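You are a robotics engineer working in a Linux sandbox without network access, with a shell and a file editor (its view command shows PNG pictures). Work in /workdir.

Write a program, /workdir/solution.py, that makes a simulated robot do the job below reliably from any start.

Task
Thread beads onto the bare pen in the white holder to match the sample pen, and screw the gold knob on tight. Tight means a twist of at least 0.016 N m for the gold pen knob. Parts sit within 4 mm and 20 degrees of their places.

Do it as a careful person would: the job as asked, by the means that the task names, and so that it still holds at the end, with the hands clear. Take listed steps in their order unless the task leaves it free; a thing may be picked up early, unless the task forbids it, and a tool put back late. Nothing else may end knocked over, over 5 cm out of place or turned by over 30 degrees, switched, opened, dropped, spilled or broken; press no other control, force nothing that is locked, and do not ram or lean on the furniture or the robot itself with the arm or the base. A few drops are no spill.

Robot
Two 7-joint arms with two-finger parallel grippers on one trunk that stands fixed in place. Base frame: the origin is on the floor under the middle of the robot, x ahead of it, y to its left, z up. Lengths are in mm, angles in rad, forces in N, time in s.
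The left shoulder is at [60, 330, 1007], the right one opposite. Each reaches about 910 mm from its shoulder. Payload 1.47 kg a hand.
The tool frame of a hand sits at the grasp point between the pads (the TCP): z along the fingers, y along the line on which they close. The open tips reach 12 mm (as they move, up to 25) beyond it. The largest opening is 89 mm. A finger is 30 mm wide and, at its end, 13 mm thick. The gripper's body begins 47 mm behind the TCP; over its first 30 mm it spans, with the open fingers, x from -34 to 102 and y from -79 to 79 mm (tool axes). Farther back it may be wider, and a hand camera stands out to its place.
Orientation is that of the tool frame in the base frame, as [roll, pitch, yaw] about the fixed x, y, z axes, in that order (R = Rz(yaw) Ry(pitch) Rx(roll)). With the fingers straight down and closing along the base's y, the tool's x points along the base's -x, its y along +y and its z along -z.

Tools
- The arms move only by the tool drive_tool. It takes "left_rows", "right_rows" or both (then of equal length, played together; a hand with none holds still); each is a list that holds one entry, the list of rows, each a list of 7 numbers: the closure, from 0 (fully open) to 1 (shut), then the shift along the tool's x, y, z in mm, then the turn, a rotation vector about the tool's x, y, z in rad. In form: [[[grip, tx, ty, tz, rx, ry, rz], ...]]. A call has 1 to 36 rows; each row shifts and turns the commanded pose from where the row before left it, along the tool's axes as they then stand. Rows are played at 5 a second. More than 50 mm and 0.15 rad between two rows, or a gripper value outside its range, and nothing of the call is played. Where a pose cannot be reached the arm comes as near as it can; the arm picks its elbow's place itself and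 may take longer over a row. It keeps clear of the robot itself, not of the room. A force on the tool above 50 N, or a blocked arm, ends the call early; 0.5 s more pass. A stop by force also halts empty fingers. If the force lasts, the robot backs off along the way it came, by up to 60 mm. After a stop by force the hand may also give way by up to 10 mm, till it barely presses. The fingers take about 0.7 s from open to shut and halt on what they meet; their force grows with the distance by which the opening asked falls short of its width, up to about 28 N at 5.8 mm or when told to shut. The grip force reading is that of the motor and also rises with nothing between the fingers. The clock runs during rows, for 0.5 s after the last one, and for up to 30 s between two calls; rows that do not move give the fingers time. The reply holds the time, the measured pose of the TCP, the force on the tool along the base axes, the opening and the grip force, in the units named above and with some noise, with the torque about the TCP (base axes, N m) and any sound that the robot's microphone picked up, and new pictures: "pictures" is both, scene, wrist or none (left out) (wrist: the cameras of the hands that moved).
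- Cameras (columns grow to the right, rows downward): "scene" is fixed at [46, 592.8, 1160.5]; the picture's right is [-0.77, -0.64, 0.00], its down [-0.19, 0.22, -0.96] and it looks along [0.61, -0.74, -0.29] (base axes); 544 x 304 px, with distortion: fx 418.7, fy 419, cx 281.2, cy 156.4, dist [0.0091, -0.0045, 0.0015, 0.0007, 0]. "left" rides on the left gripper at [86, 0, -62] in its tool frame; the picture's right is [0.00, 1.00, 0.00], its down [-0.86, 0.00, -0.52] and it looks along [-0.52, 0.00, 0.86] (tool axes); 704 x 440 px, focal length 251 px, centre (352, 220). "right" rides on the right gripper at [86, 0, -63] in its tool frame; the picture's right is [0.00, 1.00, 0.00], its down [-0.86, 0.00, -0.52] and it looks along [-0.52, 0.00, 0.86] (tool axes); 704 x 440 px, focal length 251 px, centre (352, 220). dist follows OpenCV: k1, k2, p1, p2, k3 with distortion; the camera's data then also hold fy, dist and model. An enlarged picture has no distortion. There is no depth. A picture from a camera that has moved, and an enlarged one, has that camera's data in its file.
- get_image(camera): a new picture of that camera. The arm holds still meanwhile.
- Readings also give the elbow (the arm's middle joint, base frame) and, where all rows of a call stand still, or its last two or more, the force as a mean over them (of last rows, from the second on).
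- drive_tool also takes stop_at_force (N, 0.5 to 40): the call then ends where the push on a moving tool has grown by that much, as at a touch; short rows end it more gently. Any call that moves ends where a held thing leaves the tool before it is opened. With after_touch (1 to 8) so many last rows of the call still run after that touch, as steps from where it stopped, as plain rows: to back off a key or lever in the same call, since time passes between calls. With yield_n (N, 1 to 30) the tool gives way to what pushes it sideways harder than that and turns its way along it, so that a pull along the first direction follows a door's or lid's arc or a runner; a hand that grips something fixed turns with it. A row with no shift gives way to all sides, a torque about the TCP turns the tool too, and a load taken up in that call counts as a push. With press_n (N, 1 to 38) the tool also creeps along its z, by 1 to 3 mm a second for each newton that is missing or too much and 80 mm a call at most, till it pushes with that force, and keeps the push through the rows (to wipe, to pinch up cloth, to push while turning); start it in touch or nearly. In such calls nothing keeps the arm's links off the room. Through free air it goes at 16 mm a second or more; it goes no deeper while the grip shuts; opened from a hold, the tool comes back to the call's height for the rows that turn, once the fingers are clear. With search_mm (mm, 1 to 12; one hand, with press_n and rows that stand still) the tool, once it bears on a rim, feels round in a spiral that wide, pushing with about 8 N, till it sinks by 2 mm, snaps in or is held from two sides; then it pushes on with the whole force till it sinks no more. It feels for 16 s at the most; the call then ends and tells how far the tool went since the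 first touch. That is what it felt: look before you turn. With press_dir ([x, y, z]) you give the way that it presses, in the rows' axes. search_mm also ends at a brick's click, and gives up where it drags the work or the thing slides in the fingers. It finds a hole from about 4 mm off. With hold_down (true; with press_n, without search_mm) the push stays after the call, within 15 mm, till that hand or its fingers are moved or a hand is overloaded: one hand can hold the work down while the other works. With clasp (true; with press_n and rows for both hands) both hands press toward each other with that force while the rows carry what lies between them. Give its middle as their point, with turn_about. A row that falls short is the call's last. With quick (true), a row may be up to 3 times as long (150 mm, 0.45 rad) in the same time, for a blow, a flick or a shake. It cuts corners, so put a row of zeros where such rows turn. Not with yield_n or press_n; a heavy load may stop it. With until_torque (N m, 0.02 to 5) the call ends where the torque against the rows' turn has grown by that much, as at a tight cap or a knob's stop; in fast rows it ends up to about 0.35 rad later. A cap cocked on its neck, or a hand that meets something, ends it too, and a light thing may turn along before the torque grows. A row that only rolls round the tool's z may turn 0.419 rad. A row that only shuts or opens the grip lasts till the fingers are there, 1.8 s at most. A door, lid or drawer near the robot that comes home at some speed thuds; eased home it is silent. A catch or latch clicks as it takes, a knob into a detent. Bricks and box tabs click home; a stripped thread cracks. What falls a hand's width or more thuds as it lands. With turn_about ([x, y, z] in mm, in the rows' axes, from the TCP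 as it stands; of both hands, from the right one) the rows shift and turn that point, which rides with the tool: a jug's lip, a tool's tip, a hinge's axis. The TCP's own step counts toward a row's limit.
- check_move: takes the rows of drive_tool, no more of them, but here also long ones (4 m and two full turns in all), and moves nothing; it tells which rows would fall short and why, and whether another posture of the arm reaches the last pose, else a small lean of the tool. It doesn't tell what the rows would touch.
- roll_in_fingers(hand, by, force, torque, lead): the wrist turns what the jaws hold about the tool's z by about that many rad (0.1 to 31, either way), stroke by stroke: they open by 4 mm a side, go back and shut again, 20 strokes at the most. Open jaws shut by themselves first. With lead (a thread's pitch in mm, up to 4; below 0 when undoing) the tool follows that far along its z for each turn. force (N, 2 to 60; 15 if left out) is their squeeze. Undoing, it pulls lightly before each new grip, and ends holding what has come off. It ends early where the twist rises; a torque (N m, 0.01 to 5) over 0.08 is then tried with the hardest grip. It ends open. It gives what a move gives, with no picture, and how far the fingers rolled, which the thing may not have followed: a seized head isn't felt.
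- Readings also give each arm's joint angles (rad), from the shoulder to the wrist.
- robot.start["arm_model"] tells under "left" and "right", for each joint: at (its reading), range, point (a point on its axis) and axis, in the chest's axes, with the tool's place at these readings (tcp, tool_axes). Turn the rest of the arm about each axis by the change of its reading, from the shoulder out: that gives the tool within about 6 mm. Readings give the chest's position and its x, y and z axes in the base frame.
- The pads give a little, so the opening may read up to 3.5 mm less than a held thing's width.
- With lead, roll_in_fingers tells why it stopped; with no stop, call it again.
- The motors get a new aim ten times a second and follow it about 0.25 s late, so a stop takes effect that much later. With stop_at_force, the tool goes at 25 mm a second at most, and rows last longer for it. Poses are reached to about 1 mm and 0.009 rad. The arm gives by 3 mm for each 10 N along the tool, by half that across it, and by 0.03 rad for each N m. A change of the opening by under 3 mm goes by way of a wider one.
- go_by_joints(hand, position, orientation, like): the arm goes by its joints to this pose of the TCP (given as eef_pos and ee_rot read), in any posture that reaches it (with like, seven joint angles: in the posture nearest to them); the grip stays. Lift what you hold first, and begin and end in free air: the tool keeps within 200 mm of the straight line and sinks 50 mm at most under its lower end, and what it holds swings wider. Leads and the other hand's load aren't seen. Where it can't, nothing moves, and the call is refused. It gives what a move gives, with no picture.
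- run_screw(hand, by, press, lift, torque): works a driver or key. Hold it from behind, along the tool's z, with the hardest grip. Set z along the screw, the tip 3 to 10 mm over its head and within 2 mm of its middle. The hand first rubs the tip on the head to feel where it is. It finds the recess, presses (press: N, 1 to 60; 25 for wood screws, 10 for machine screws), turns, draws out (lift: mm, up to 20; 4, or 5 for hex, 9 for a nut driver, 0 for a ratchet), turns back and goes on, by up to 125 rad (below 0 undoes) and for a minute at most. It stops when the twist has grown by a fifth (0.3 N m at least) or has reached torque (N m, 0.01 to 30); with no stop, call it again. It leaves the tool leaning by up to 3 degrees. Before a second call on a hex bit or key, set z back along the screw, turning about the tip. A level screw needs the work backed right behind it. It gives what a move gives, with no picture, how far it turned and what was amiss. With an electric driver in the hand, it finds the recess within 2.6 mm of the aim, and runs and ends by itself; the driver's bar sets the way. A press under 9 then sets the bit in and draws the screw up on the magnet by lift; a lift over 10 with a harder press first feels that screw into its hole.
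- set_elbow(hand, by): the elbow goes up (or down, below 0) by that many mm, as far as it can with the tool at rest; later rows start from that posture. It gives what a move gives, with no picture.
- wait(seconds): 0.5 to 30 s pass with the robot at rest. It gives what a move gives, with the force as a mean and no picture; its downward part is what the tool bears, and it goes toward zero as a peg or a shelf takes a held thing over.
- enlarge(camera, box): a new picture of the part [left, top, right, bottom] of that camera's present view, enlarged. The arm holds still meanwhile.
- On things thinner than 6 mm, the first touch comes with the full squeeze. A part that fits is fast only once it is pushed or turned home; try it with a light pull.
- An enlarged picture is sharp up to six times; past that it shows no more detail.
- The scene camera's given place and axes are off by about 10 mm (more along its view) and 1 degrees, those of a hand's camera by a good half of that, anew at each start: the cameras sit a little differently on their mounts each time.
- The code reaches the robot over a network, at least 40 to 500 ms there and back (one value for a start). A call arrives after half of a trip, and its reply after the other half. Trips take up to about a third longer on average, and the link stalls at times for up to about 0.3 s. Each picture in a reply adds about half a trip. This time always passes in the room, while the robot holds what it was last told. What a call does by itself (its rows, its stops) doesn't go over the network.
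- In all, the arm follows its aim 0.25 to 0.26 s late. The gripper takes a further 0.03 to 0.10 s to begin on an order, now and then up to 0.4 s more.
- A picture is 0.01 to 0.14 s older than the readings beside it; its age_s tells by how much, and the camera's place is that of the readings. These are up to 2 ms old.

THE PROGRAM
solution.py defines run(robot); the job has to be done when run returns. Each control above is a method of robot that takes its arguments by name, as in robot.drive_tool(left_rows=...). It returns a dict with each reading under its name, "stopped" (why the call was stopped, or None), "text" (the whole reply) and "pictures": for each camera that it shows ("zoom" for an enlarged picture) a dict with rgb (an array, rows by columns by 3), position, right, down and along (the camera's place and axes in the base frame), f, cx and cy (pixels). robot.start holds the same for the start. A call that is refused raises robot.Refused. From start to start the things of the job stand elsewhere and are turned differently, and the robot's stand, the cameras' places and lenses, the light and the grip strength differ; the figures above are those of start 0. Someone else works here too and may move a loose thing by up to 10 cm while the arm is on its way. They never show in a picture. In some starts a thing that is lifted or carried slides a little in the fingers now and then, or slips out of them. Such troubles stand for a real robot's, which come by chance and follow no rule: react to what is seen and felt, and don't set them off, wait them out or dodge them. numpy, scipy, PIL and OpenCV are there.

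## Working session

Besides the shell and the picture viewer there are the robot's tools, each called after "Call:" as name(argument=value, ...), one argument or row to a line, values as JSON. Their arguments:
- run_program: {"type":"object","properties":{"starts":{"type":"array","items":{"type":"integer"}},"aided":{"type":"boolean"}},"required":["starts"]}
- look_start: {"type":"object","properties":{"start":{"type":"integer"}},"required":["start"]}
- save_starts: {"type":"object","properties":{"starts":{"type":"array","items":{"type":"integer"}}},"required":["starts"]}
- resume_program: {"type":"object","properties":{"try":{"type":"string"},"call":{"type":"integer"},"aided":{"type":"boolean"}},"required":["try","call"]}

Start 0 reads:
time_s: 0.0
left_eef_pos: [375.0, 111.8, 1083.2]
left_ee_rot: [3.142, 0.0, 3.141]
left_force: [-0.2, 0.2, 0.4]
left_moment: [0.02, 0.0, -0.02]
left_grip_width: 88.8
left_gripper_force: 0.1
left_joint angles: [0.908, -0.333, -0.25, 2.033, -0.082, 1.433, -2.459]
left_elbow: [41.1, 376.6, 1299.4]
right_eef_pos: [339.2, -195.2, 1116.1]
right_ee_rot: [-3.141, 0.0, -3.141]
right_force: [-0.1, 0.8, 0.3]
right_moment: [-0.02, -0.03, -0.01]
right_grip_width: 88.7
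right_gripper_force: 0.0
right_joint angles: [1.166, -0.646, -0.468, 2.105, -0.276, 1.627, -2.375]
right_elbow: [27.3, -469.4, 1270.2]
chest position: [-0.1, -0.0, 1006.9]
chest axes: [[1.0, -0.0002, 0.0], [0.0002, 1.0, 0.0], [0.0, 0.0, 1.0]]
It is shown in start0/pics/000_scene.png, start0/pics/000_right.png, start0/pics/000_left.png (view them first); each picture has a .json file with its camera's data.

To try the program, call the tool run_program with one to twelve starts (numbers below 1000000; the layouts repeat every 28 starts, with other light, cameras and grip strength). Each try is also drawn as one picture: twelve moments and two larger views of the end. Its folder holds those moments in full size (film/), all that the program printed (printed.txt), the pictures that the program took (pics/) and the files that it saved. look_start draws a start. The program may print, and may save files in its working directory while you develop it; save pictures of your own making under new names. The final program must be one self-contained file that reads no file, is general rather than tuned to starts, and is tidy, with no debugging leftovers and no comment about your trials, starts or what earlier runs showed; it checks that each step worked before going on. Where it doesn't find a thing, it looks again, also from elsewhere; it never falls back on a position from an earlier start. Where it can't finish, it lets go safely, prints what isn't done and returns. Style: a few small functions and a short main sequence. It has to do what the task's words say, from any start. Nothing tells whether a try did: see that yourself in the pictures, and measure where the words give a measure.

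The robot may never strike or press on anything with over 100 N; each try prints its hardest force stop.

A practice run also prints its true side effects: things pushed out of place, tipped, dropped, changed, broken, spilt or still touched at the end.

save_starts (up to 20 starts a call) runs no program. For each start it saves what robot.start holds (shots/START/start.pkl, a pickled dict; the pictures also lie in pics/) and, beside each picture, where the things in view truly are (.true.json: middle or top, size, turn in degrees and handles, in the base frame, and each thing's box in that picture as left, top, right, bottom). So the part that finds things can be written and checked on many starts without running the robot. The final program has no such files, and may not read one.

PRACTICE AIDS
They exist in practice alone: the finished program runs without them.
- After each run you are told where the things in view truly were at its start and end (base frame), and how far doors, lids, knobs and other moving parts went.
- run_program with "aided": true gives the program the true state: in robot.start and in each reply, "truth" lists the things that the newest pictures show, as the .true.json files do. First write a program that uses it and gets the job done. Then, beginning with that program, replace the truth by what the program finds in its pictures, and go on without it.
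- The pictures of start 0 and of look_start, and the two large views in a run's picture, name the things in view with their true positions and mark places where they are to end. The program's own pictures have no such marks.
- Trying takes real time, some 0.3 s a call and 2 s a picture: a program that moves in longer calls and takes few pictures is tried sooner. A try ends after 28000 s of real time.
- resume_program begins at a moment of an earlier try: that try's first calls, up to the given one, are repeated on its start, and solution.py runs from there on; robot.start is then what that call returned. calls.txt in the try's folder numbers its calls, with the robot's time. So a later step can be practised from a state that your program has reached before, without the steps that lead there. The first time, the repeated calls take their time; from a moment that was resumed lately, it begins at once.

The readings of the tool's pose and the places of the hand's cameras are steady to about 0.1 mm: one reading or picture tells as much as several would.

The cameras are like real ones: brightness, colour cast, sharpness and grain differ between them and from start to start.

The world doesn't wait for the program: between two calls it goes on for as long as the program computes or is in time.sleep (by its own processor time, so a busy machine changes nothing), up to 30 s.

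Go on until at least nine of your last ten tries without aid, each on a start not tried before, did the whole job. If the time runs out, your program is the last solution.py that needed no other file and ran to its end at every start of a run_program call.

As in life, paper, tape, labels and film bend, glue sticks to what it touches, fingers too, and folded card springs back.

```bash
cd /workdir; ls -laR . | head -50; for f in start0/pics/*.json; do echo $f; cat $f; echo; done
```

```text
.:
total 16
drwxr-xr-x  4 agent agent 4096 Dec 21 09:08 .
drwxr-xr-x 22 root  root  4096 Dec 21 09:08 ..
drwxr-xr-x  2 agent agent 4096 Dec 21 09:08 pics
drwxr-xr-x  3 agent agent 4096 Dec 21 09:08 start0

./pics:
total 8
drwxr-xr-x 2 agent agent 4096 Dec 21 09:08 .
drwxr-xr-x 4 agent agent 4096 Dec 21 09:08 ..

./start0:
total 12
drwxr-xr-x 3 agent agent 4096 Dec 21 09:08 .
drwxr-xr-x 4 agent agent 4096 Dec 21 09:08 ..
drwxr-xr-x 2 agent agent 4096 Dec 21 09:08 pics

./start0/pics:
total 976
drwxr-xr-x 2 agent agent   4096 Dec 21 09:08 .
drwxr-xr-x 3 agent agent   4096 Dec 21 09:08 ..
-rw-r--r-- 1 agent agent    189 Jan  1  1970 000_left.json
-rw-r--r-- 1 agent agent 376198 Jan  1  1970 000_left.png
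-rw-r--r-- 1 agent agent    189 Jan  1  1970 000_right.json
-rw-r--r-- 1 agent agent 377506 Jan  1  1970 000_right.png
-rw-r--r-- 1 agent agent    273 Jan  1  1970 000_scene.json
-rw-r--r-- 1 agent agent 217217 Jan  1  1970 000_scene.png
start0/pics/000_left.json
{"position": [288.8, 110.9, 1145.0], "right": [-0.0005, 1.0, 0.0006], "down": [0.856, 0.0001, 0.517], "along": [0.517, 0.0007, -0.856], "f": 251.1, "cx": 352.0, "cy": 220.0, "age_s": 0.142}
start0/pics/000_right.json
{"position": [253.1, -195.0, 1179.0], "right": [-0.0, 1.0, 0.0005], "down": [0.856, -0.0002, 0.5171], "along": [0.5171, 0.0005, -0.856], "f": 251.1, "cx": 352.0, "cy": 220.0, "age_s": 0.12}
start0/pics/000_scene.json
{"position": [46.0, 592.8, 1160.5], "right": [-0.7712, -0.6366, 0.0], "down": [-0.1856, 0.2249, -0.9565], "along": [0.609, -0.7376, -0.2916], "f": 418.7, "cx": 281.2, "cy": 156.4, "fy": 419.0, "dist": [0.0091, -0.0045, 0.0015, 0.0007, 0], "model": "radial", "age_s": 0.131}
```

View /workdir/start0/pics/000_scene.png

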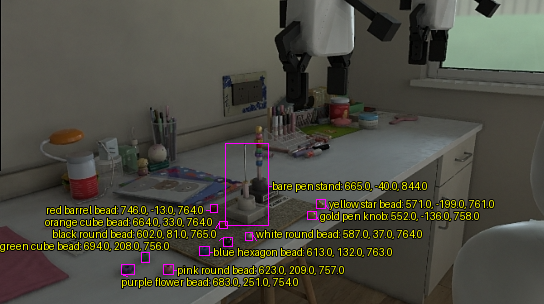

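View /workdir/start0/pics/000_right.png

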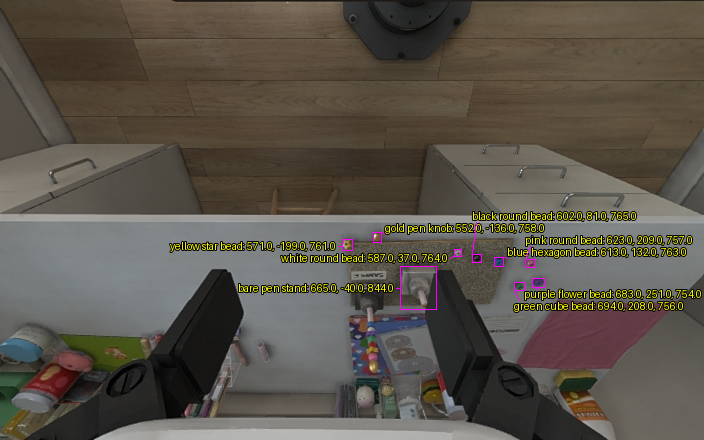

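View /workdir/start0/pics/000_left.png

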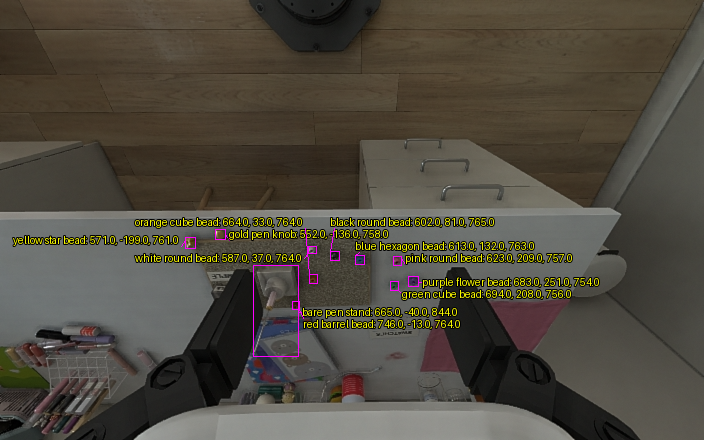

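Call:
save_starts(
  starts=[0,1,2,3,4,5,6,7,8,9,10,11,12,13],
)

```text
shots/0: start.pkl, pics/000_scene.true.json, pics/000_right.true.json, pics/000_left.true.json
shots/1: start.pkl, pics/000_scene.true.json, pics/000_right.true.json, pics/000_left.true.json
shots/2: start.pkl, pics/000_scene.true.json, pics/000_right.true.json, pics/000_left.true.json
shots/3: start.pkl, pics/000_scene.true.json, pics/000_right.true.json, pics/000_left.true.json
shots/4: start.pkl, pics/000_scene.true.json, pics/000_right.true.json, pics/000_left.true.json
shots/5: start.pkl, pics/000_scene.true.json, pics/000_right.true.json, pics/000_left.true.json
shots/6: start.pkl, pics/000_scene.true.json, pics/000_right.true.json, pics/000_left.true.json
shots/7: start.pkl, pics/000_scene.true.json, pics/000_right.true.json, pics/000_left.true.json
shots/8: start.pkl, pics/000_scene.true.json, pics/000_right.true.json, pics/000_left.true.json
shots/9: start.pkl, pics/000_scene.true.json, pics/000_right.true.json, pics/000_left.true.json
shots/10: start.pkl, pics/000_scene.true.json, pics/000_right.true.json, pics/000_left.true.json
shots/11: start.pkl, pics/000_scene.true.json, pics/000_right.true.json, pics/000_left.true.json
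shots/12: start.pkl, pics/000_scene.true.json, pics/000_right.true.json, pics/000_left.true.json
shots/13: start.pkl, pics/000_scene.true.json, pics/000_right.true.json, pics/000_left.true.json
```

Call:
look_start(
  start=1,
)

```text
time_s: 0.0
left_eef_pos: [451.0, 104.3, 1024.6]
left_ee_rot: [3.141, 0.0, -3.141]
left_force: [-0.9, -0.7, -0.8]
left_moment: [0.0, 0.0, 0.02]
left_grip_width: 88.9
left_gripper_force: 0.0
left_joint angles: [0.478, -0.091, 0.044, 1.976, 0.003, 1.257, -2.621]
left_elbow: [82.8, 317.0, 1304.8]
right_eef_pos: [429.8, -317.2, 1050.4]
right_ee_rot: [3.141, 0.0, -3.142]
right_force: [0.2, -0.8, -0.4]
right_moment: [-0.01, 0.0, 0.05]
right_grip_width: 88.9
right_gripper_force: 0.2
right_joint angles: [-1.121, -0.661, 0.859, 2.142, 0.485, 1.482, 2.716]
right_elbow: [27.3, -176.1, 1258.0]
chest position: [0.0, 0.0, 1006.9]
chest axes: [[1.0, -0.0002, 0.0], [0.0002, 1.0, 0.0], [0.0, 0.0, 1.0]]
pictures: runs/002_start1/pics/000_scene.png, runs/002_start1/pics/000_right.png, runs/002_start1/pics/000_left.png
```

```bash
cd /workdir; cat shots/0/pics/000_scene.true.json; echo; cat shots/0/pics/000_left.true.json | head -c 1500; echo; python3 -c "
import pickle
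d=pickle.load(open('shots/0/start.pkl','rb'))
for k,v in d.items():
    if k=='pictures':
        for c,p in v.items(): print(c,{a:(b if a!='rgb' else b.shape) for a,b in p.items()})
    else: print(k,v)
"; nproc; free -g; python3 -V; pip list 2>/dev/null
```

```text
{"time_s": 0.0, "things": [{"name": "bare pen stand", "centre": [665.0, -40.0, 844.0], "size": [70.0, 70.0, 172.0], "yaw": -88.0, "tilt": 0, "foot_top_z": [758.0, 930.0], "box": [225, 143, 268, 225]}, {"name": "blue hexagon bead", "centre": [613.0, 132.0, 763.0], "size": [16.0, 18.0, 11.0], "yaw": -123.0, "tilt": 0, "foot_top_z": [758.0, 769.0], "box": [199, 246, 209, 255]}, {"name": "white round bead", "centre": [587.0, 37.0, 764.0], "size": [14.0, 14.0, 12.0], "yaw": -81.0, "tilt": 0, "foot_top_z": [758.0, 770.0], "box": [245, 232, 252, 240]}, {"name": "purple flower bead", "centre": [683.0, 251.0, 754.0], "size": [19.0, 22.0, 9.0], "yaw": 32.0, "tilt": 0, "foot_top_z": [750.0, 759.0], "box": [121, 264, 134, 274]}, {"name": "green cube bead", "centre": [694.0, 208.0, 756.0], "size": [13.0, 13.0, 13.0], "yaw": -122.0, "tilt": 0, "foot_top_z": [750.0, 763.0], "box": [141, 252, 149, 262]}, {"name": "red barrel bead", "centre": [746.0, -13.0, 764.0], "size": [14.0, 14.0, 13.0], "yaw": -62.0, "tilt": 0, "foot_top_z": [758.0, 771.0], "box": [210, 204, 217, 212]}, {"name": "yellow star bead", "centre": [571.0, -199.0, 761.0], "size": [22.0, 21.0, 9.0], "yaw": 104.0, "tilt": 43, "foot_top_z": [747.0, 774.0], "box": [316, 199, 325, 208]}, {"name": "pink round bead", "centre": [623.0, 209.0, 757.0], "size": [16.0, 16.0, 14.0], "yaw": 136.0, "tilt": 0, "foot_top_z": [750.0, 763.0], "box": [163, 264, 173, 274]}, {"name": "gold pen knob", "centre": [552.0, -136.0, 758.0], "size": [16.0, 16.0, 17.0], "yaw": -92.0, "tilt":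 90, "foot_top_z": [747.0, 769.0], "box": [307, 211, 316, 219]}, {"name": "black round bead", "centre": [602.0, 81.0, 765.0], "size": [16.0, 16.0, 14.0], "yaw": -65.0, "tilt": 0, "foot_top_z": [758.0, 771.0], "box": [223, 237, 232, 246]}, {"name": "orange cube bead", "centre": [664.0, 33.0, 764.0], "size": [13.0, 13.0, 13.0], "yaw": 27.0, "tilt": 0, "foot_top_z": [758.0, 771.0], "box": [219, 221, 227, 228]}]}
{"time_s": 0.0, "things": [{"name": "bare pen stand", "centre": [665.0, -40.0, 844.0], "size": [70.0, 70.0, 172.0], "yaw": -88.0, "tilt": 0, "foot_top_z": [758.0, 930.0], "box": [253, 265, 298, 356]}, {"name": "blue hexagon bead", "centre": [613.0, 132.0, 763.0], "size": [16.0, 18.0, 11.0], "yaw": -123.0, "tilt": 0, "foot_top_z": [758.0, 769.0], "box": [355, 255, 364, 264]}, {"name": "white round bead", "centre": [587.0, 37.0, 764.0], "size": [14.0, 14.0, 12.0], "yaw": -81.0, "tilt": 0, "foot_top_z": [758.0, 770.0], "box": [308, 246, 316, 253]}, {"name": "purple flower bead", "centre": [683.0, 251.0, 754.0], "size": [19.0, 22.0, 9.0], "yaw": 32.0, "tilt": 0, "foot_top_z": [750.0, 759.0], "box": [408, 276, 418, 286]}, {"name": "green cube bead", "centre": [694.0, 208.0, 756.0], "size": [13.0, 13.0, 13.0], "yaw": -122.0, "tilt": 0, "foot_top_z": [750.0, 763.0], "box": [390, 281, 398, 290]}, {"name": "red barrel bead", "centre": [746.0, -13.0, 764.0], "size": [14.0, 14.0, 13.0], "yaw": -62.0, "tilt": 0, "foot_top_z": [758.0, 771.0], "box": [292, 301, 299, 309]}, {"name": "yellow star bead", "centre": [571.0, -199.0, 761.0], "size": [22.0, 21.0, 9.0], "yaw": 104.0, "tilt": 43, "foot_top_z": [747.0, 774.0], "box": [185, 237, 195, 248]}, {"name": "pink round bead", "centre": [623.0, 209.0, 757.0], "size": [16.0, 16.0, 14.0], "yaw": 136.0, "tilt": 0, "foot_top_z": [750.0,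 763.0], "box": [393, 256, 401, 265]}, {"name": "gold pen knob", "centre": [552.0, -136.0, 758.0], "size": [16.0,
stopped None
text time_s: 0.0
left_eef_pos: [375.0, 111.8, 1083.2]
left_ee_rot: [3.142, 0.0, 3.141]
left_force: [-0.2, 0.2, 0.4]
left_moment: [0.02, 0.0, -0.02]
left_grip_width: 88.8
left_gripper_force: 0.1
left_joint angles: [0.908, -0.333, -0.25, 2.033, -0.082, 1.433, -2.459]
left_elbow: [41.1, 376.6, 1299.4]
right_eef_pos: [339.2, -195.2, 1116.1]
right_ee_rot: [-3.141, 0.0, -3.141]
right_force: [-0.1, 0.8, 0.3]
right_moment: [-0.02, -0.03, -0.01]
right_grip_width: 88.7
right_gripper_force: 0.0
right_joint angles: [1.166, -0.646, -0.468, 2.105, -0.276, 1.627, -2.375]
right_elbow: [27.3, -469.4, 1270.2]
chest position: [-0.1, -0.0, 1006.9]
chest axes: [[1.0, -0.0002, 0.0], [0.0002, 1.0, 0.0], [0.0, 0.0, 1.0]]
time_s 0.0
left_eef_pos [375.0, 111.8, 1083.2]
left_ee_rot [3.142, 0.0, 3.141]
left_force [-0.2, 0.2, 0.4]
left_moment [0.02, 0.0, -0.02]
left_grip_width 88.8
left_gripper_force 0.1
left_joint angles [0.908, -0.333, -0.25, 2.033, -0.082, 1.433, -2.459]
left_elbow [41.1, 376.6, 1299.4]
right_eef_pos [339.2, -195.2, 1116.1]
right_ee_rot [-3.141, 0.0, -3.141]
right_force [-0.1, 0.8, 0.3]
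right_moment [-0.02, -0.03, -0.01]
right_grip_width 88.7
right_gripper_force 0.0
right_joint angles [1.166, -0.646, -0.468, 2.105, -0.276, 1.627, -2.375]
right_elbow [27.3, -469.4, 1270.2]
chest position [-0.1, -0.0, 1006.9]
chest axes [[1.0, -0.0002, 0.0], [0.0002, 1.0, 0.0], [0.0, 0.0, 1.0]]
scene {'position': array([  46. ,  592.8, 1160.5]), 'right': array([-0.7712, -0.6366,  0.    ]), 'down': array([-0.1856,  0.2249, -0.9565]), 'along': array([ 0.609 , -0.7376, -0.2916]), 'f': 418.7, 'cx': 281.2, 'cy': 156.4, 'fy': 419.0, 'dist': array([ 0.0091, -0.0045,  0.0015,  0.0007,  0.    ]), 'model': 'radial', 'age_s': 0.131, 'rgb': (304, 544, 3)}
right {'position': array([ 253.1, -195. , 1179. ]), 'right': array([-0.e+00,  1.e+00,  5.e-04]), 'down': array([ 8.560e-01, -2.000e-04,  5.171e-01]), 'along': array([ 5.171e-01,  5.000e-04, -8.560e-01]), 'f': 251.1, 'cx': 352.0, 'cy': 220.0, 'age_s': 0.12, 'rgb': (440, 704, 3)}
left {'position': array([ 288.8,  110.9, 1145. ]), 'right': array([-5.e-04,  1.e+00,  6.e-04]), 'down': array([8.56e-01, 1.00e-04, 5.17e-01]), 'along': array([ 5.17e-01,  7.00e-04, -8.56e-01]), 'f': 251.1, 'cx': 352.0, 'cy': 220.0, 'age_s': 0.142, 'rgb': (440, 704, 3)}
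arm_model {'left': {'at': [0.90705, -0.33371, -0.24906, 2.03278, -0.08186, 1.43344, -2.45934], 'range': [[-3.05433, 3.05433], [-2.02458, 2.05949], [-3.05433, 3.05433], [-0.05236, 3.15905], [-3.05433, 3.05433], [-1.65806, 3.10669], [-3.05433, 3.05433]], 'point': [[60.0, 330.0, 0.0], [60.0, 330.0, 0.0], [0.9, 405.6, 276.8], [40.7, 375.7, 293.5], [316.2, 159.9, 323.1], [316.2, 159.9, 323.1], [375.2, 112.0, 226.1]], 'axis': [[0.0, 0.0, -1.0], [0.7877, 0.6161, 0.0], [0.2018, -0.258, -0.9448], [0.6199, 0.7805, -0.0807], [-0.7687, 0.6247, 0.137], [0.6307, 0.776, 0.0003], [-0.0002, -0.0003, 1.0]], 'slides': [False, False, False, False, False, False, False], 'tcp': [375.2, 112.1, 76.3], 'tool_axes': [[-1.0, 0.0002, -0.0002], [0.0002, 1.0, 0.0003], [0.0002, 0.0003, -1.0]]}, 'right': {'at': [1.16518, -0.64647, -0.46705, 2.10522, -0.27506, 1.62717, -2.37469], 'range': [[-3.05433, 3.05433], [-2.02458, 2.05949], [-3.05433, 3.05433], [-0.05236, 3.15905], [-3.05433, 3.05433], [-1.65806, 3.10669], [-3.05433, 3.05433]], 'point': [[60.0, -330.0, 0.0], [60.0, -330.0, 0.0], [-9.6, -492.2, 233.9], [26.8, -467.1, 262.1], [284.7, -248.0, 355.9], [284.7, -248.0, 355.9], [339.5, -195.3, 258.9]], 'axis': [[0.0, 0.0, 1.0], [-0.9189, 0.3946, 0.0], [-0.2377, -0.5536, 0.7982], [-0.6787, 0.6825, 0.2712], [0.7191, 0.6926, 0.0564], [-0.6937, 0.7202, 0.0], [0.0001, 0.0001, -1.0]], 'slides': [False, False, False, False, False, False, False], 'tcp': [339.5, -195.3, 109.1], 'tool_axes': [[-1.0, 0.0002, -0.0001], [0.0002, 1.0, 0.0001], [0.0001, 0.0001, -1.0]]}}
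2
               total        used        free      shared  buff/cache   available
Mem:               3           0           3           0           0           3
Swap:              0           0           0
Python 3.13.15
```

View /workdir/runs/002_start1/pics/000_scene.png

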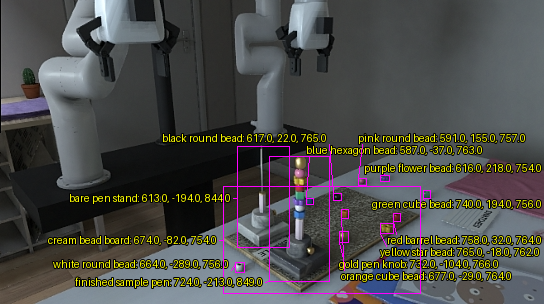

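View /workdir/runs/002_start1/pics/000_left.png

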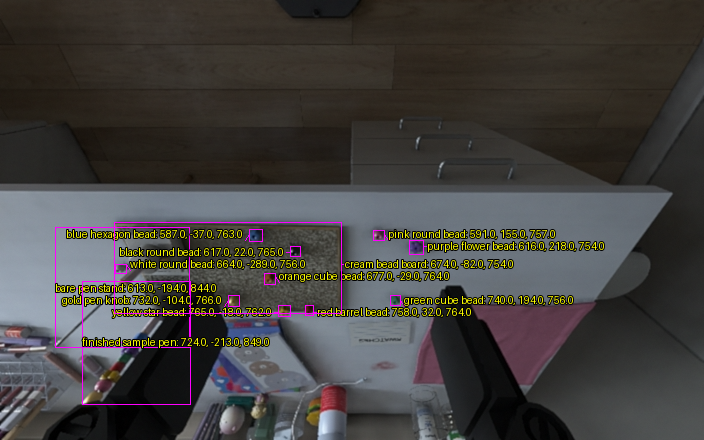

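Call:
save_starts(
  starts=[14,15,16,17,18,19,20,21,22,23,24,25,26,27],
)

```text
shots/14: start.pkl, pics/000_scene.true.json, pics/000_right.true.json, pics/000_left.true.json
shots/15: start.pkl, pics/000_scene.true.json, pics/000_right.true.json, pics/000_left.true.json
shots/16: start.pkl, pics/000_scene.true.json, pics/000_right.true.json, pics/000_left.true.json
shots/17: start.pkl, pics/000_scene.true.json, pics/000_right.true.json, pics/000_left.true.json
shots/18: start.pkl, pics/000_scene.true.json, pics/000_right.true.json, pics/000_left.true.json
shots/19: start.pkl, pics/000_scene.true.json, pics/000_right.true.json, pics/000_left.true.json
shots/20: start.pkl, pics/000_scene.true.json, pics/000_right.true.json, pics/000_left.true.json
shots/21: start.pkl, pics/000_scene.true.json, pics/000_right.true.json, pics/000_left.true.json
shots/22: start.pkl, pics/000_scene.true.json, pics/000_right.true.json, pics/000_left.true.json
shots/23: start.pkl, pics/000_scene.true.json, pics/000_right.true.json, pics/000_left.true.json
shots/24: start.pkl, pics/000_scene.true.json, pics/000_right.true.json, pics/000_left.true.json
shots/25: start.pkl, pics/000_scene.true.json, pics/000_right.true.json, pics/000_left.true.json
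shots/26: start.pkl, pics/000_scene.true.json, pics/000_right.true.json, pics/000_left.true.json
shots/27: start.pkl, pics/000_scene.true.json, pics/000_right.true.json, pics/000_left.true.json
```

```bash
cd /workdir; cat > tab.py <<'E'
import json,glob,pickle,sys,numpy as np
def truth(s):
    T={}
    for f in glob.glob(f'shots/{s}/pics/*.true.json'):
        for t in json.load(open(f))['things']: T[t['name']]=t
    return T
if __name__=='__main__':
  for s in range(28):
    try: d=pickle.load(open(f'shots/{s}/start.pkl','rb'))
    except: continue
    print('---',s,d['left_eef_pos'],d['right_eef_pos'],'scene',d['pictures']['scene']['position'],d['pictures']['scene']['rgb'].shape, d['chest position'])
    for n,t in sorted(truth(s).items()):
        print('   ',n.ljust(22),t['centre'],t['size'],t['yaw'],t['tilt'],t['foot_top_z'],{k:v for k,v in t.items() if k not in('name','centre','size','yaw','tilt','foot_top_z','box')} or '')
E
python3 tab.py | head -220
```

```text
--- 0 [375.0, 111.8, 1083.2] [339.2, -195.2, 1116.1] scene [  46.   592.8 1160.5] (304, 544, 3) [-0.1, -0.0, 1006.9]
    bare pen stand         [665.0, -40.0, 844.0] [70.0, 70.0, 172.0] -88.0 0 [758.0, 930.0] 
    black round bead       [602.0, 81.0, 765.0] [16.0, 16.0, 14.0] -65.0 0 [758.0, 771.0] 
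    blue hexagon bead      [613.0, 132.0, 763.0] [16.0, 18.0, 11.0] -123.0 0 [758.0, 769.0] 
    gold pen knob          [552.0, -136.0, 758.0] [16.0, 16.0, 17.0] -92.0 90 [747.0, 769.0] 
    green cube bead        [694.0, 208.0, 756.0] [13.0, 13.0, 13.0] -122.0 0 [750.0, 763.0] 
    orange cube bead       [664.0, 33.0, 764.0] [13.0, 13.0, 13.0] 27.0 0 [758.0, 771.0] 
    pink round bead        [623.0, 209.0, 757.0] [16.0, 16.0, 14.0] 136.0 0 [750.0, 763.0] 
    purple flower bead     [683.0, 251.0, 754.0] [19.0, 22.0, 9.0] 32.0 0 [750.0, 759.0] 
    red barrel bead        [746.0, -13.0, 764.0] [14.0, 14.0, 13.0] -62.0 0 [758.0, 771.0] 
    white round bead       [587.0, 37.0, 764.0] [14.0, 14.0, 12.0] -81.0 0 [758.0, 770.0] 
    yellow star bead       [571.0, -199.0, 761.0] [22.0, 21.0, 9.0] 104.0 43 [747.0, 774.0] 
--- 1 [451.0, 104.3, 1024.6] [429.8, -317.2, 1050.4] scene [1088.8 -593.8 1133.3] (304, 544, 3) [0.0, 0.0, 1006.9]
    bare pen stand         [613.0, -194.0, 844.0] [70.0, 70.0, 172.0] -5.0 0 [758.0, 930.0] 
    black round bead       [617.0, 22.0, 765.0] [16.0, 16.0, 14.0] -68.0 0 [758.0, 771.0] 
    blue hexagon bead      [587.0, -37.0, 763.0] [16.0, 18.0, 11.0] -47.0 0 [758.0, 769.0] 
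    cream bead board       [674.0, -82.0, 754.0] [350.0, 200.0, 8.0] -91.0 0 [750.0, 758.0] 
    finished sample pen    [724.0, -213.0, 849.0] [70.0, 70.0, 183.0] -91.0 0 [758.0, 941.0] 
    gold pen knob          [732.0, -104.0, 766.0] [16.0, 16.0, 17.0] 120.0 0 [758.0, 775.0] 
    green cube bead        [740.0, 194.0, 756.0] [13.0, 13.0, 13.0] -54.0 0 [750.0, 763.0] 
    orange cube bead       [677.0, -29.0, 764.0] [13.0, 13.0, 13.0] 24.0 0 [758.0, 771.0] 
    pink round bead        [591.0, 155.0, 757.0] [16.0, 16.0, 14.0] -128.0 0 [750.0, 763.0] 
    purple flower bead     [616.0, 218.0, 754.0] [19.0, 22.0, 9.0] -97.0 0 [750.0, 759.0] 
    red barrel bead        [758.0, 32.0, 764.0] [14.0, 14.0, 13.0] 159.0 0 [758.0, 771.0] 
    white round bead       [664.0, -289.0, 756.0] [14.0, 14.0, 12.0] 151.0 0 [750.0, 762.0] 
    yellow star bead       [765.0, -18.0, 762.0] [22.0, 21.0, 9.0] -12.0 0 [758.0, 767.0] 
--- 2 [376.3, 108.5, 1087.6] [346.5, -182.5, 1109.0] scene [ 744.   675.7 1148.9] (304, 544, 3) [-0.1, 0.0, 1006.9]
    bare pen stand         [645.0, -89.0, 844.0] [70.0, 70.0, 172.0] -90.0 0 [758.0, 930.0] 
    black round bead       [586.0, 34.0, 765.0] [16.0, 16.0, 14.0] -67.0 0 [758.0, 771.0] 
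    blue hexagon bead      [687.0, 78.0, 763.0] [16.0, 18.0, 11.0] 92.0 0 [758.0, 769.0] 
    gold pen knob          [600.0, -209.0, 766.0] [16.0, 16.0, 17.0] 60.0 0 [758.0, 775.0] 
    green cube bead        [685.0, 195.0, 756.0] [13.0, 13.0, 13.0] -92.0 0 [750.0, 763.0] 
    orange cube bead       [647.0, -17.0, 764.0] [13.0, 13.0, 13.0] 25.0 0 [758.0, 771.0] 
    pink round bead        [573.0, 168.0, 757.0] [16.0, 16.0, 14.0] 67.0 0 [750.0, 763.0] 
    purple flower bead     [629.0, 153.0, 754.0] [19.0, 22.0, 9.0] -9.0 0 [750.0, 759.0] 
    red barrel bead        [710.0, -62.0, 764.0] [14.0, 14.0, 13.0] -111.0 0 [758.0, 771.0] 
    white round bead       [558.0, -90.0, 764.0] [14.0, 14.0, 12.0] -67.0 0 [758.0, 770.0] 
    yellow star bead       [749.0, -11.0, 761.0] [22.0, 21.0, 9.0] -56.0 42 [747.0, 774.0] 
--- 3 [453.5, 92.8, 1032.0] [407.2, -219.9, 1079.1] scene [ 449.7 -721.4 1146.6] (304, 544, 3) [-0.1, 0.2, 1007.0]
    bare pen stand         [524.0, -125.0, 844.0] [70.0, 70.0, 172.0] 103.0 0 [758.0, 930.0] 
    black round bead       [511.0, 21.0, 765.0] [16.0, 16.0, 14.0] -64.0 0 [758.0, 771.0] 
    blue hexagon bead      [637.0, -83.0, 763.0] [16.0, 18.0, 11.0] 154.0 0 [758.0, 769.0] 
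    cream bead board       [575.0, -79.0, 754.0] [350.0, 200.0, 8.0] -87.0 0 [750.0, 758.0] 
    finished sample pen    [634.0, -206.0, 849.0] [70.0, 70.0, 183.0] -87.0 0 [758.0, 941.0] 
    gold pen knob          [529.0, -243.0, 766.0] [16.0, 16.0, 17.0] 161.0 0 [758.0, 775.0] 
    green cube bead        [499.0, 187.0, 756.0] [13.0, 13.0, 13.0] -124.0 0 [750.0, 763.0] 
    orange cube bead       [574.0, -26.0, 764.0] [13.0, 13.0, 13.0] 28.0 0 [758.0, 771.0] 
    pink round bead        [503.0, 229.0, 757.0] [16.0, 16.0, 14.0] 169.0 0 [750.0, 763.0] 
    purple flower bead     [554.0, 148.0, 754.0] [19.0, 22.0, 9.0] 47.0 0 [750.0, 759.0] 
    red barrel bead        [511.0, -45.0, 764.0] [14.0, 14.0, 13.0] -141.0 0 [758.0, 771.0] 
    swatch card            [750.0, 173.0, 751.0] [127.0, 76.0, 2.0] -86.0 0 [749.0, 753.0] 
    white round bead       [671.0, -23.0, 764.0] [14.0, 14.0, 12.0] 31.0 0 [758.0, 770.0] 
    yellow star bead       [478.0, -52.0, 762.0] [22.0, 21.0, 9.0] -106.0 0 [758.0, 767.0] 
--- 4 [570.4, 314.9, 1014.7] [429.1, -173.8, 1076.6] scene [1029.6 -557.2 1058.5] (304, 544, 3) [-0.2, -0.0, 1007.1]
    bare pen stand         [669.0, 4.0, 844.0] [70.0, 70.0, 172.0] -89.0 0 [758.0, 930.0] 
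    black round bead       [607.0, 126.0, 765.0] [16.0, 16.0, 14.0] -66.0 0 [758.0, 771.0] 
    blue hexagon bead      [581.0, -14.0, 763.0] [16.0, 18.0, 11.0] 19.0 0 [758.0, 769.0] 
    cream bead board       [668.0, 24.0, 754.0] [350.0, 200.0, 8.0] -89.0 0 [750.0, 758.0] 
    finished sample pen    [723.0, -105.0, 849.0] [70.0, 70.0, 183.0] -89.0 0 [758.0, 941.0] 
    gold pen knob          [547.0, 114.0, 759.0] [16.0, 16.0, 17.0] 98.0 0 [750.0, 767.0] 
    green cube bead        [573.0, 293.0, 756.0] [13.0, 13.0, 13.0] -154.0 0 [750.0, 763.0] 
    orange cube bead       [669.0, 77.0, 764.0] [13.0, 13.0, 13.0] 26.0 0 [758.0, 771.0] 
    pink round bead        [742.0, 181.0, 765.0] [16.0, 16.0, 14.0] -47.0 0 [758.0, 771.0] 
    purple flower bead     [719.0, 270.0, 754.0] [19.0, 22.0, 9.0] -43.0 0 [750.0, 759.0] 
    red barrel bead        [726.0, 13.0, 764.0] [14.0, 14.0, 13.0] -5.0 0 [758.0, 771.0] 
    swatch card            [850.0, 273.0, 751.0] [127.0, 76.0, 2.0] -86.0 0 [749.0, 753.0] Traceback (most recent call last):
  File "/workdir/tab.py", line 13, in <module>
    print('   ',n.ljust(22),t['centre'],t['size'],t['yaw'],t['tilt'],t['foot_top_z'],{k:v for k,v in t.items() if k not in('name','centre','size','yaw','tilt','foot_top_z','box')} or '')
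                                        ~^^^^^^^^
KeyError: 'size'
```

```bash
cd /workdir; cat > tab.py <<'E'
import json,glob,pickle,sys,numpy as np
def truth(s):
    T={}
    for f in glob.glob(f'shots/{s}/pics/*.true.json'):
        for t in json.load(open(f))['things']:
            if 'size' in t or t['name'] not in T: T[t['name']]=t
    return T
if __name__=='__main__':
  names=set()
  for s in range(28):
    d=pickle.load(open(f'shots/{s}/start.pkl','rb'))
    T=truth(s); names|=set(T)
    def g(n):
        t=T.get(n)
        return '-' if not t else f"{[int(v) for v in t.get('centre',[0])]} y{t.get('yaw')} t{t.get('tilt')}"
    print(s,'pen',g('bare pen stand'),'| samp',g('finished sample pen'),'| board',g('cream bead board'),'| knob',g('gold pen knob'))
    print('      tilted:',[(n,t['tilt']) for n,t in T.items() if t.get('tilt')],'nbeads',sum('bead' in n and 'board' not in n for n in T), [t for t in T.values() if 'size' not in t])
  print(names)
  P=np.array([t['centre'] for s in range(28) for n,t in truth(s).items() if n.endswith('bead') or 'knob' in n])
  print(P.min(0),P.max(0))
E
python3 tab.py
```

```text
0 pen [665, -40, 844] y-88.0 t0 | samp - | board - | knob [552, -136, 758] y-92.0 t90
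      tilted: [('yellow star bead', 43), ('gold pen knob', 90)] nbeads 9 []
1 pen [613, -194, 844] y-5.0 t0 | samp [724, -213, 849] y-91.0 t0 | board [674, -82, 754] y-91.0 t0 | knob [732, -104, 766] y120.0 t0
      tilted: [] nbeads 9 []
2 pen [645, -89, 844] y-90.0 t0 | samp - | board - | knob [600, -209, 766] y60.0 t0
      tilted: [('yellow star bead', 42)] nbeads 9 []
3 pen [524, -125, 844] y103.0 t0 | samp [634, -206, 849] y-87.0 t0 | board [575, -79, 754] y-87.0 t0 | knob [529, -243, 766] y161.0 t0
      tilted: [] nbeads 9 []
4 pen [669, 4, 844] y-89.0 t0 | samp [723, -105, 849] y-89.0 t0 | board [668, 24, 754] y-89.0 t0 | knob [547, 114, 759] y98.0 t0
      tilted: [] nbeads 9 [{'name': 'top left drawer', 'centre': [728.0, 440.0, 624.0], 'handles': [[508.0, 440.0, 644.0]], 'moves': 'slides', 'axis': [-1.0, 0.0, 0.0], 'now': 0.0, 'shut_open': [0.0, 360.0]}]
5 pen [777, 43, 844] y179.0 t0 | samp [712, -95, 849] y-90.0 t0 | board [660, 35, 754] y-90.0 t0 | knob [570, -33, 766] y-54.0 t0
      tilted: [] nbeads 8 []
6 pen [676, 7, 844] y-84.0 t0 | samp [678, -96, 849] y-90.0 t0 | board [627, 34, 754] y-90.0 t0 | knob [563, 46, 766] y-3.0 t0
      tilted: [('pink round bead', 55)] nbeads 9 []
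7 pen [647, -53, 844] y77.0 t0 | samp [662, -145, 849] y-90.0 t0 | board [610, -15, 754] y-90.0 t0 | knob [566, -158, 766] y-15.0 t0
      tilted: [('yellow star bead', 48)] nbeads 9 []
8 pen [605, -151, 844] y-92.0 t0 | samp [702, -114, 849] y-91.0 t0 | board [652, 17, 754] y-91.0 t0 | knob [694, 75, 766] y61.0 t0
      tilted: [] nbeads 9 []
9 pen [649, -44, 844] y176.0 t0 | samp - | board - | knob [783, 58, 766] y94.0 t0
      tilted: [] nbeads 7 []
10 pen [731, 20, 841] y-89.0 t14 | samp [662, -95, 849] y-90.0 t0 | board [610, 35, 754] y-90.0 t0 | knob [596, -98, 766] y-32.0 t0
      tilted: [('bare pen stand', 14)] nbeads 9 []
11 pen [560, -35, 844] y-90.0 t0 | samp [612, -145, 849] y-90.0 t0 | board [560, -15, 754] y-90.0 t0 | knob [525, -139, 766] y-70.0 t0
      tilted: [('pink round bead', 57)] nbeads 9 []
12 pen [615, -85, 844] y130.0 t0 | samp [712, -195, 849] y-90.0 t0 | board [660, -65, 754] y-90.0 t0 | knob [731, -101, 766] y14.0 t0
      tilted: [] nbeads 9 []
13 pen [576, -164, 844] y-93.0 t0 | samp [607, -259, 849] y-93.0 t0 | board [561, -126, 754] y-93.0 t0 | knob [648, -140, 766] y179.0 t0
      tilted: [('yellow star bead', 41)] nbeads 9 []
14 pen [607, 34, 844] y-93.0 t0 | samp [653, -79, 849] y-93.0 t0 | board [609, 54, 754] y-93.0 t0 | knob [587, -102, 766] y-126.0 t0
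      tilted: [] nbeads 9 []
15 pen [609, -311, 836] y53.0 t0 | samp [667, -197, 849] y-90.0 t0 | board [615, -67, 754] y-90.0 t0 | knob [489, 7, 759] y101.0 t0
      tilted: [('white round bead', 64)] nbeads 9 []
16 pen [681, 61, 844] y23.0 t0 | samp [662, -45, 849] y-90.0 t0 | board [610, 85, 754] y-90.0 t0 | knob [543, 46, 766] y-65.0 t0
      tilted: [] nbeads 9 []
17 pen [751, -88, 844] y-55.0 t0 | samp - | board [710, -65, 754] y-90.0 t0 | knob [602, 5, 759] y-28.0 t0
      tilted: [] nbeads 9 []
18 pen [675, -104, 844] y111.0 t0 | samp [670, -197, 849] y-89.0 t0 | board [615, -68, 754] y-89.0 t0 | knob [558, -229, 766] y-12.0 t0
      tilted: [] nbeads 9 []
19 pen [792, 24, 844] y-80.0 t0 | samp - | board - | knob [692, -107, 766] y-72.0 t0
      tilted: [] nbeads 9 []
20 pen [726, -91, 844] y-87.0 t0 | samp [784, -198, 849] y-87.0 t0 | board [725, -71, 754] y-87.0 t0 | knob [660, -110, 766] y-84.0 t0
      tilted: [] nbeads 9 []
21 pen [813, 21, 844] y158.0 t1 | samp - | board - | knob [638, 15, 766] y-106.0 t0
      tilted: [('bare pen stand', 1), ('white round bead', 180)] nbeads 8 []
22 pen [771, -37, 844] y-131.0 t0 | samp [762, -145, 849] y-90.0 t0 | board [710, -15, 754] y-90.0 t0 | knob [661, -244, 759] y-124.0 t0
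      tilted: [] nbeads 9 []
23 pen [622, -3, 844] y-12.0 t0 | samp [618, -93, 849] y-93.0 t0 | board [573, 39, 754] y-93.0 t0 | knob [673, 65, 766] y-155.0 t0
      tilted: [] nbeads 9 []
24 pen [701, -89, 844] y168.0 t0 | samp [662, -195, 849] y-90.0 t0 | board [610, -65, 754] y-90.0 t0 | knob [557, -279, 758] y30.0 t90
      tilted: [('pink round bead', 180), ('gold pen knob', 90)] nbeads 9 []
25 pen [552, -236, 844] y-69.0 t0 | samp [652, -210, 849] y-96.0 t0 | board - | knob [530, -75, 766] y38.0 t0
      tilted: [('purple flower bead', 33), ('yellow star bead', 33)] nbeads 9 []
26 pen [513, -164, 844] y95.0 t0 | samp [651, -210, 849] y-93.0 t0 | board [606, -77, 754] y-93.0 t0 | knob [599, -154, 766] y-94.0 t0
      tilted: [] nbeads 9 []
27 pen [489, -276, 842] y103.0 t11 | samp [606, -206, 849] y-87.0 t0 | board [548, -79, 754] y-87.0 t0 | knob [556, -64, 766] y158.0 t0
      tilted: [('bare pen stand', 11)] nbeads 9 []
{'blue hexagon bead', 'top left drawer', 'cream bead board', 'orange cube bead', 'swatch card', 'green cube bead', 'finished sample pen', 'pink round bead', 'red barrel bead', 'black round bead', 'purple flower bead', 'bare pen stand', 'yellow star bead', 'white round bead', 'gold pen knob'}
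[ 436. -289.  754.] [791. 334. 766.]
```

```bash
cd /workdir; python3 -c "
import pickle,numpy as np,cv2
ims=[]
for s in range(12):
    d=pickle.load(open(f'shots/{s}/start.pkl','rb'))
    ims.append(d['pictures']['scene']['rgb'])
M=np.vstack([np.hstack(ims[i*3:i*3+3]) for i in range(4)])
cv2.imwrite('pics/m1.png',M[:,:,::-1])
"
```

```text
(no output)
```

View /workdir/pics/m1.png

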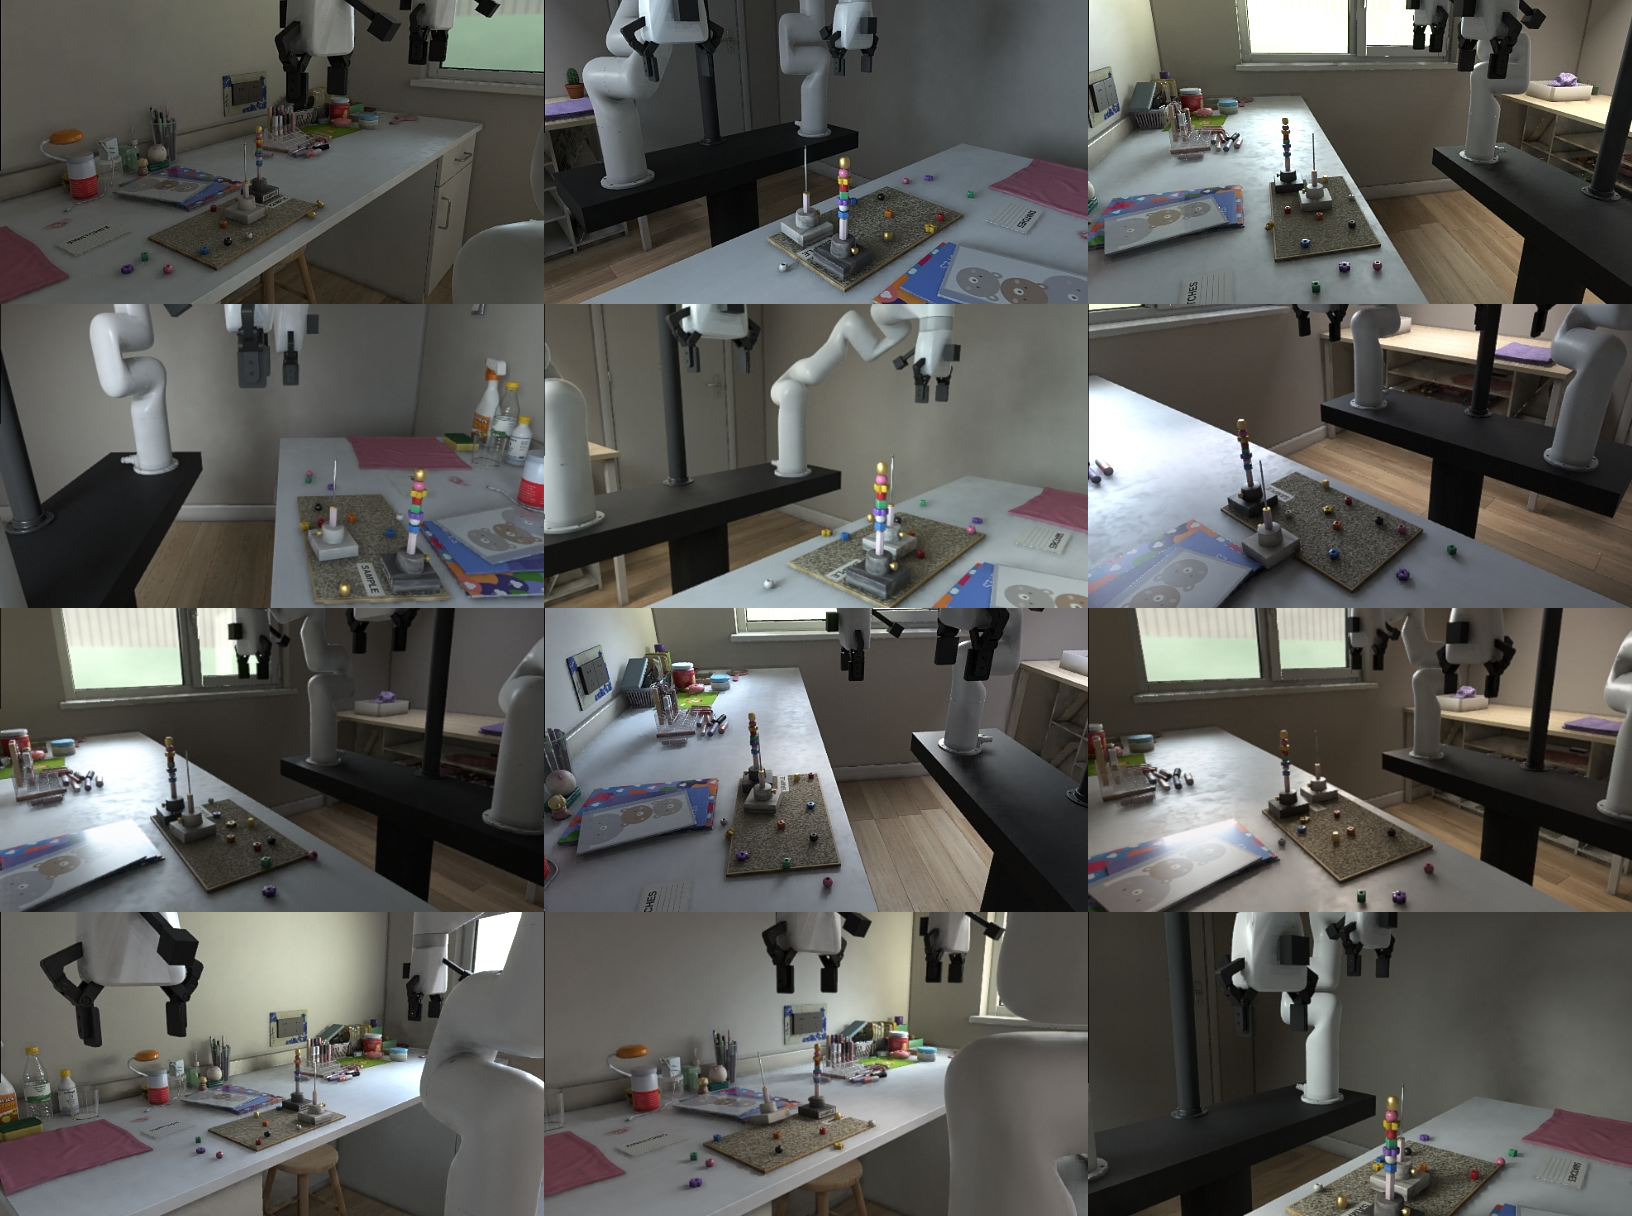

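```bash
cd /workdir; cat > solution.py <<'E'
import numpy as np, cv2, pickle
def proj(c,P):
    d=np.array(P,float)-c['position']
    z=d@c['along']
    return c['cx']+c['f']*(d@c['right'])/z, c['cy']+c['f']*(d@c['down'])/z
def run(robot):
    T={t['name']:t for t in robot.start['truth']}
    print(robot.start['truth'])
    c=robot.start['pictures']['scene']
    p=np.array(T['bare pen stand']['centre'])
    u,v=proj(c,p)
    r=robot.enlarge(camera='scene',box=[int(u-100),int(v-70),int(u+100),int(v+70)])
    z=r['pictures']['zoom']; print({k:(v if k!='rgb' else v.shape) for k,v in z.items()}); print(r['text'])
    r=robot.enlarge(camera='scene',box=[int(u-20),int(v-55),int(u+70),int(v+5)])
    z=r['pictures']['zoom']; print({k:(v if k!='rgb' else v.shape) for k,v in z.items()})
    r=robot.enlarge(camera='right',box=[350,220,470,340])
    z=r['pictures']['zoom']; print({k:(v if k!='rgb' else v.shape) for k,v in z.items()})
    r=robot.enlarge(camera='right',box=[300,200,600,400])
    z=r['pictures']['zoom']; print({k:(v if k!='rgb' else v.shape) for k,v in z.items()})
E
```

```text
(no output)
```

Call:
run_program(
  starts=[1],
  aided=true,
)

```text
start 1: the program ran to its end; ended at 1 s after 4 calls; force stops 0; side effects: none; picture: runs/004_start1/film.png
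truly, at the start (base frame, mm): bare pen stand middle [613.0, -194.0, 844.0], turned -5.0 degrees; blue hexagon bead middle [587.0, -37.0, 763.0], turned -47.0 degrees; white round bead middle [664.0, -289.0, 756.0], turned 151.0 degrees; purple flower bead middle [616.0, 218.0, 754.0], turned -97.0 degrees; green cube bead middle [740.0, 194.0, 756.0], turned -54.0 degrees; red barrel bead middle [758.0, 32.0, 764.0], turned 159.0 degrees; yellow star bead middle [765.0, -18.0, 762.0], turned -12.0 degrees; pink round bead middle [591.0, 155.0, 757.0], turned -128.0 degrees; gold pen knob middle [732.0, -104.0, 766.0], turned 120.0 degrees; black round bead middle [617.0, 22.0, 765.0], turned -68.0 degrees; orange cube bead middle [677.0, -29.0, 764.0], turned 24.0 degrees; cream bead board middle [674.0, -82.0, 754.0], turned -91.0 degrees; finished sample pen middle [724.0, -213.0, 849.0], turned -91.0 degrees
truly, at the end (base frame, mm): bare pen stand middle [613.0, -194.0, 844.0], turned -5.0 degrees; blue hexagon bead middle [587.0, -37.0, 763.0], turned -47.0 degrees; white round bead middle [664.0, -289.0, 756.0], turned 151.0 degrees; purple flower bead middle [616.0, 218.0, 754.0], turned -97.0 degrees; green cube bead middle [740.0, 194.0, 756.0], turned -54.0 degrees; red barrel bead middle [758.0, 32.0, 764.0], turned 159.0 degrees; yellow star bead middle [765.0, -18.0, 762.0], turned -12.0 degrees; pink round bead middle [591.0, 155.0, 757.0], turned -128.0 degrees; gold pen knob middle [732.0, -104.0, 766.0], turned 120.0 degrees; black round bead middle [617.0, 22.0, 765.0], turned -68.0 degrees; orange cube bead middle [677.0, -29.0, 764.0], turned 24.0 degrees; cream bead board middle [674.0, -82.0, 754.0], turned -91.0 degrees; finished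 sample pen middle [724.0, -213.0, 849.0], turned -91.0 degrees
218.0, 754.0], 'size': [19.0, 22.0, 9.0], 'yaw': -97.0, 'tilt': 0, 'foot_top_z': [750.0, 759.0]}, {'name': 'green cube bead', 'centre': [740.0, 194.0, 756.0], 'size': [13.0, 13.0, 13.0], 'yaw': -54.0, 'tilt': 0, 'foot_top_z': [750.0, 763.0]}, {'name': 'red barrel bead', 'centre': [758.0, 32.0, 764.0], 'size': [14.0, 14.0, 13.0], 'yaw': 159.0, 'tilt': 0, 'foot_top_z': [758.0, 771.0]}, {'name': 'yellow star bead', 'centre': [765.0, -18.0, 762.0], 'size': [22.0, 21.0, 9.0], 'yaw': -12.0, 'tilt': 0, 'foot_top_z': [758.0, 767.0]}, {'name': 'pink round bead', 'centre': [591.0, 155.0, 757.0], 'size': [16.0, 16.0, 14.0], 'yaw': -128.0, 'tilt': 0, 'foot_top_z': [750.0, 763.0]}, {'name': 'gold pen knob', 'centre': [732.0, -104.0, 766.0], 'size': [16.0, 16.0, 17.0], 'yaw': 120.0, 'tilt': 0, 'foot_top_z': [758.0, 775.0]}, {'name': 'black round bead', 'centre': [617.0, 22.0, 765.0], 'size': [16.0, 16.0, 14.0], 'yaw': -68.0, 'tilt': 0, 'foot_top_z': [758.0, 771.0]}, {'name': 'orange cube bead', 'centre': [677.0, -29.0, 764.0], 'size': [13.0, 13.0, 13.0], 'yaw': 24.0, 'tilt': 0, 'foot_top_z': [758.0, 771.0]}, {'name': 'cream bead board', 'centre': [674.0, -82.0, 754.0], 'size': [350.0, 200.0, 8.0], 'yaw': -91.0, 'tilt': 0, 'foot_top_z': [750.0, 758.0]}, {'name': 'finished sample pen', 'centre': [724.0, -213.0, 849.0], 'size': [70.0, 70.0, 183.0], 'yaw': -91.0, 'tilt': 0, 'foot_top_z': [758.0, 941.0]}]
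{'position': array([1088.8, -593.8, 1133.3]), 'right': array([0.7012, 0.7129, 0.    ]), 'down': array([ 0.2264, -0.2227, -0.9482]), 'along': array([-0.676 ,  0.6649, -0.3176]), 'f': 849.0, 'cx': 334.0, 'cy': 58.0, 'age_s': 0.019, 'rgb': (307, 544, 3)}
2.20 times; it has an f, cx and cy of its own
{'position': array([1088.8, -593.8, 1133.3]), 'right': array([0.7012, 0.7129, 0.    ]), 'down': array([ 0.2264, -0.2227, -0.9482]), 'along': array([-0.676 ,  0.6649, -0.3176]), 'f': 1978.9, 'cx': 288.4, 'cy': 58.3, 'age_s': 0.036, 'rgb': (307, 544, 3)}
{'position': array([ 343.1, -317.3, 1113.2]), 'right': array([-3.e-04,  1.e+00, -6.e-04]), 'down': array([8.552e-01, 6.000e-04, 5.183e-01]), 'along': array([ 5.183e-01, -3.000e-04, -8.552e-01]), 'f': 920.9, 'cx': 139.3, 'cy': 0.0, 'age_s': 0.018, 'rgb': (440, 704, 3)}
{'position': array([ 343.1, -317.3, 1113.1]), 'right': array([-3.e-04,  1.e+00, -7.e-04]), 'down': array([8.552e-01, 6.000e-04, 5.182e-01]), 'along': array([ 5.182e-01, -4.000e-04, -8.552e-01]), 'f': 552.5, 'cx': 136.4, 'cy': 44.0, 'age_s': 0.021, 'rgb': (440, 704, 3)}
```

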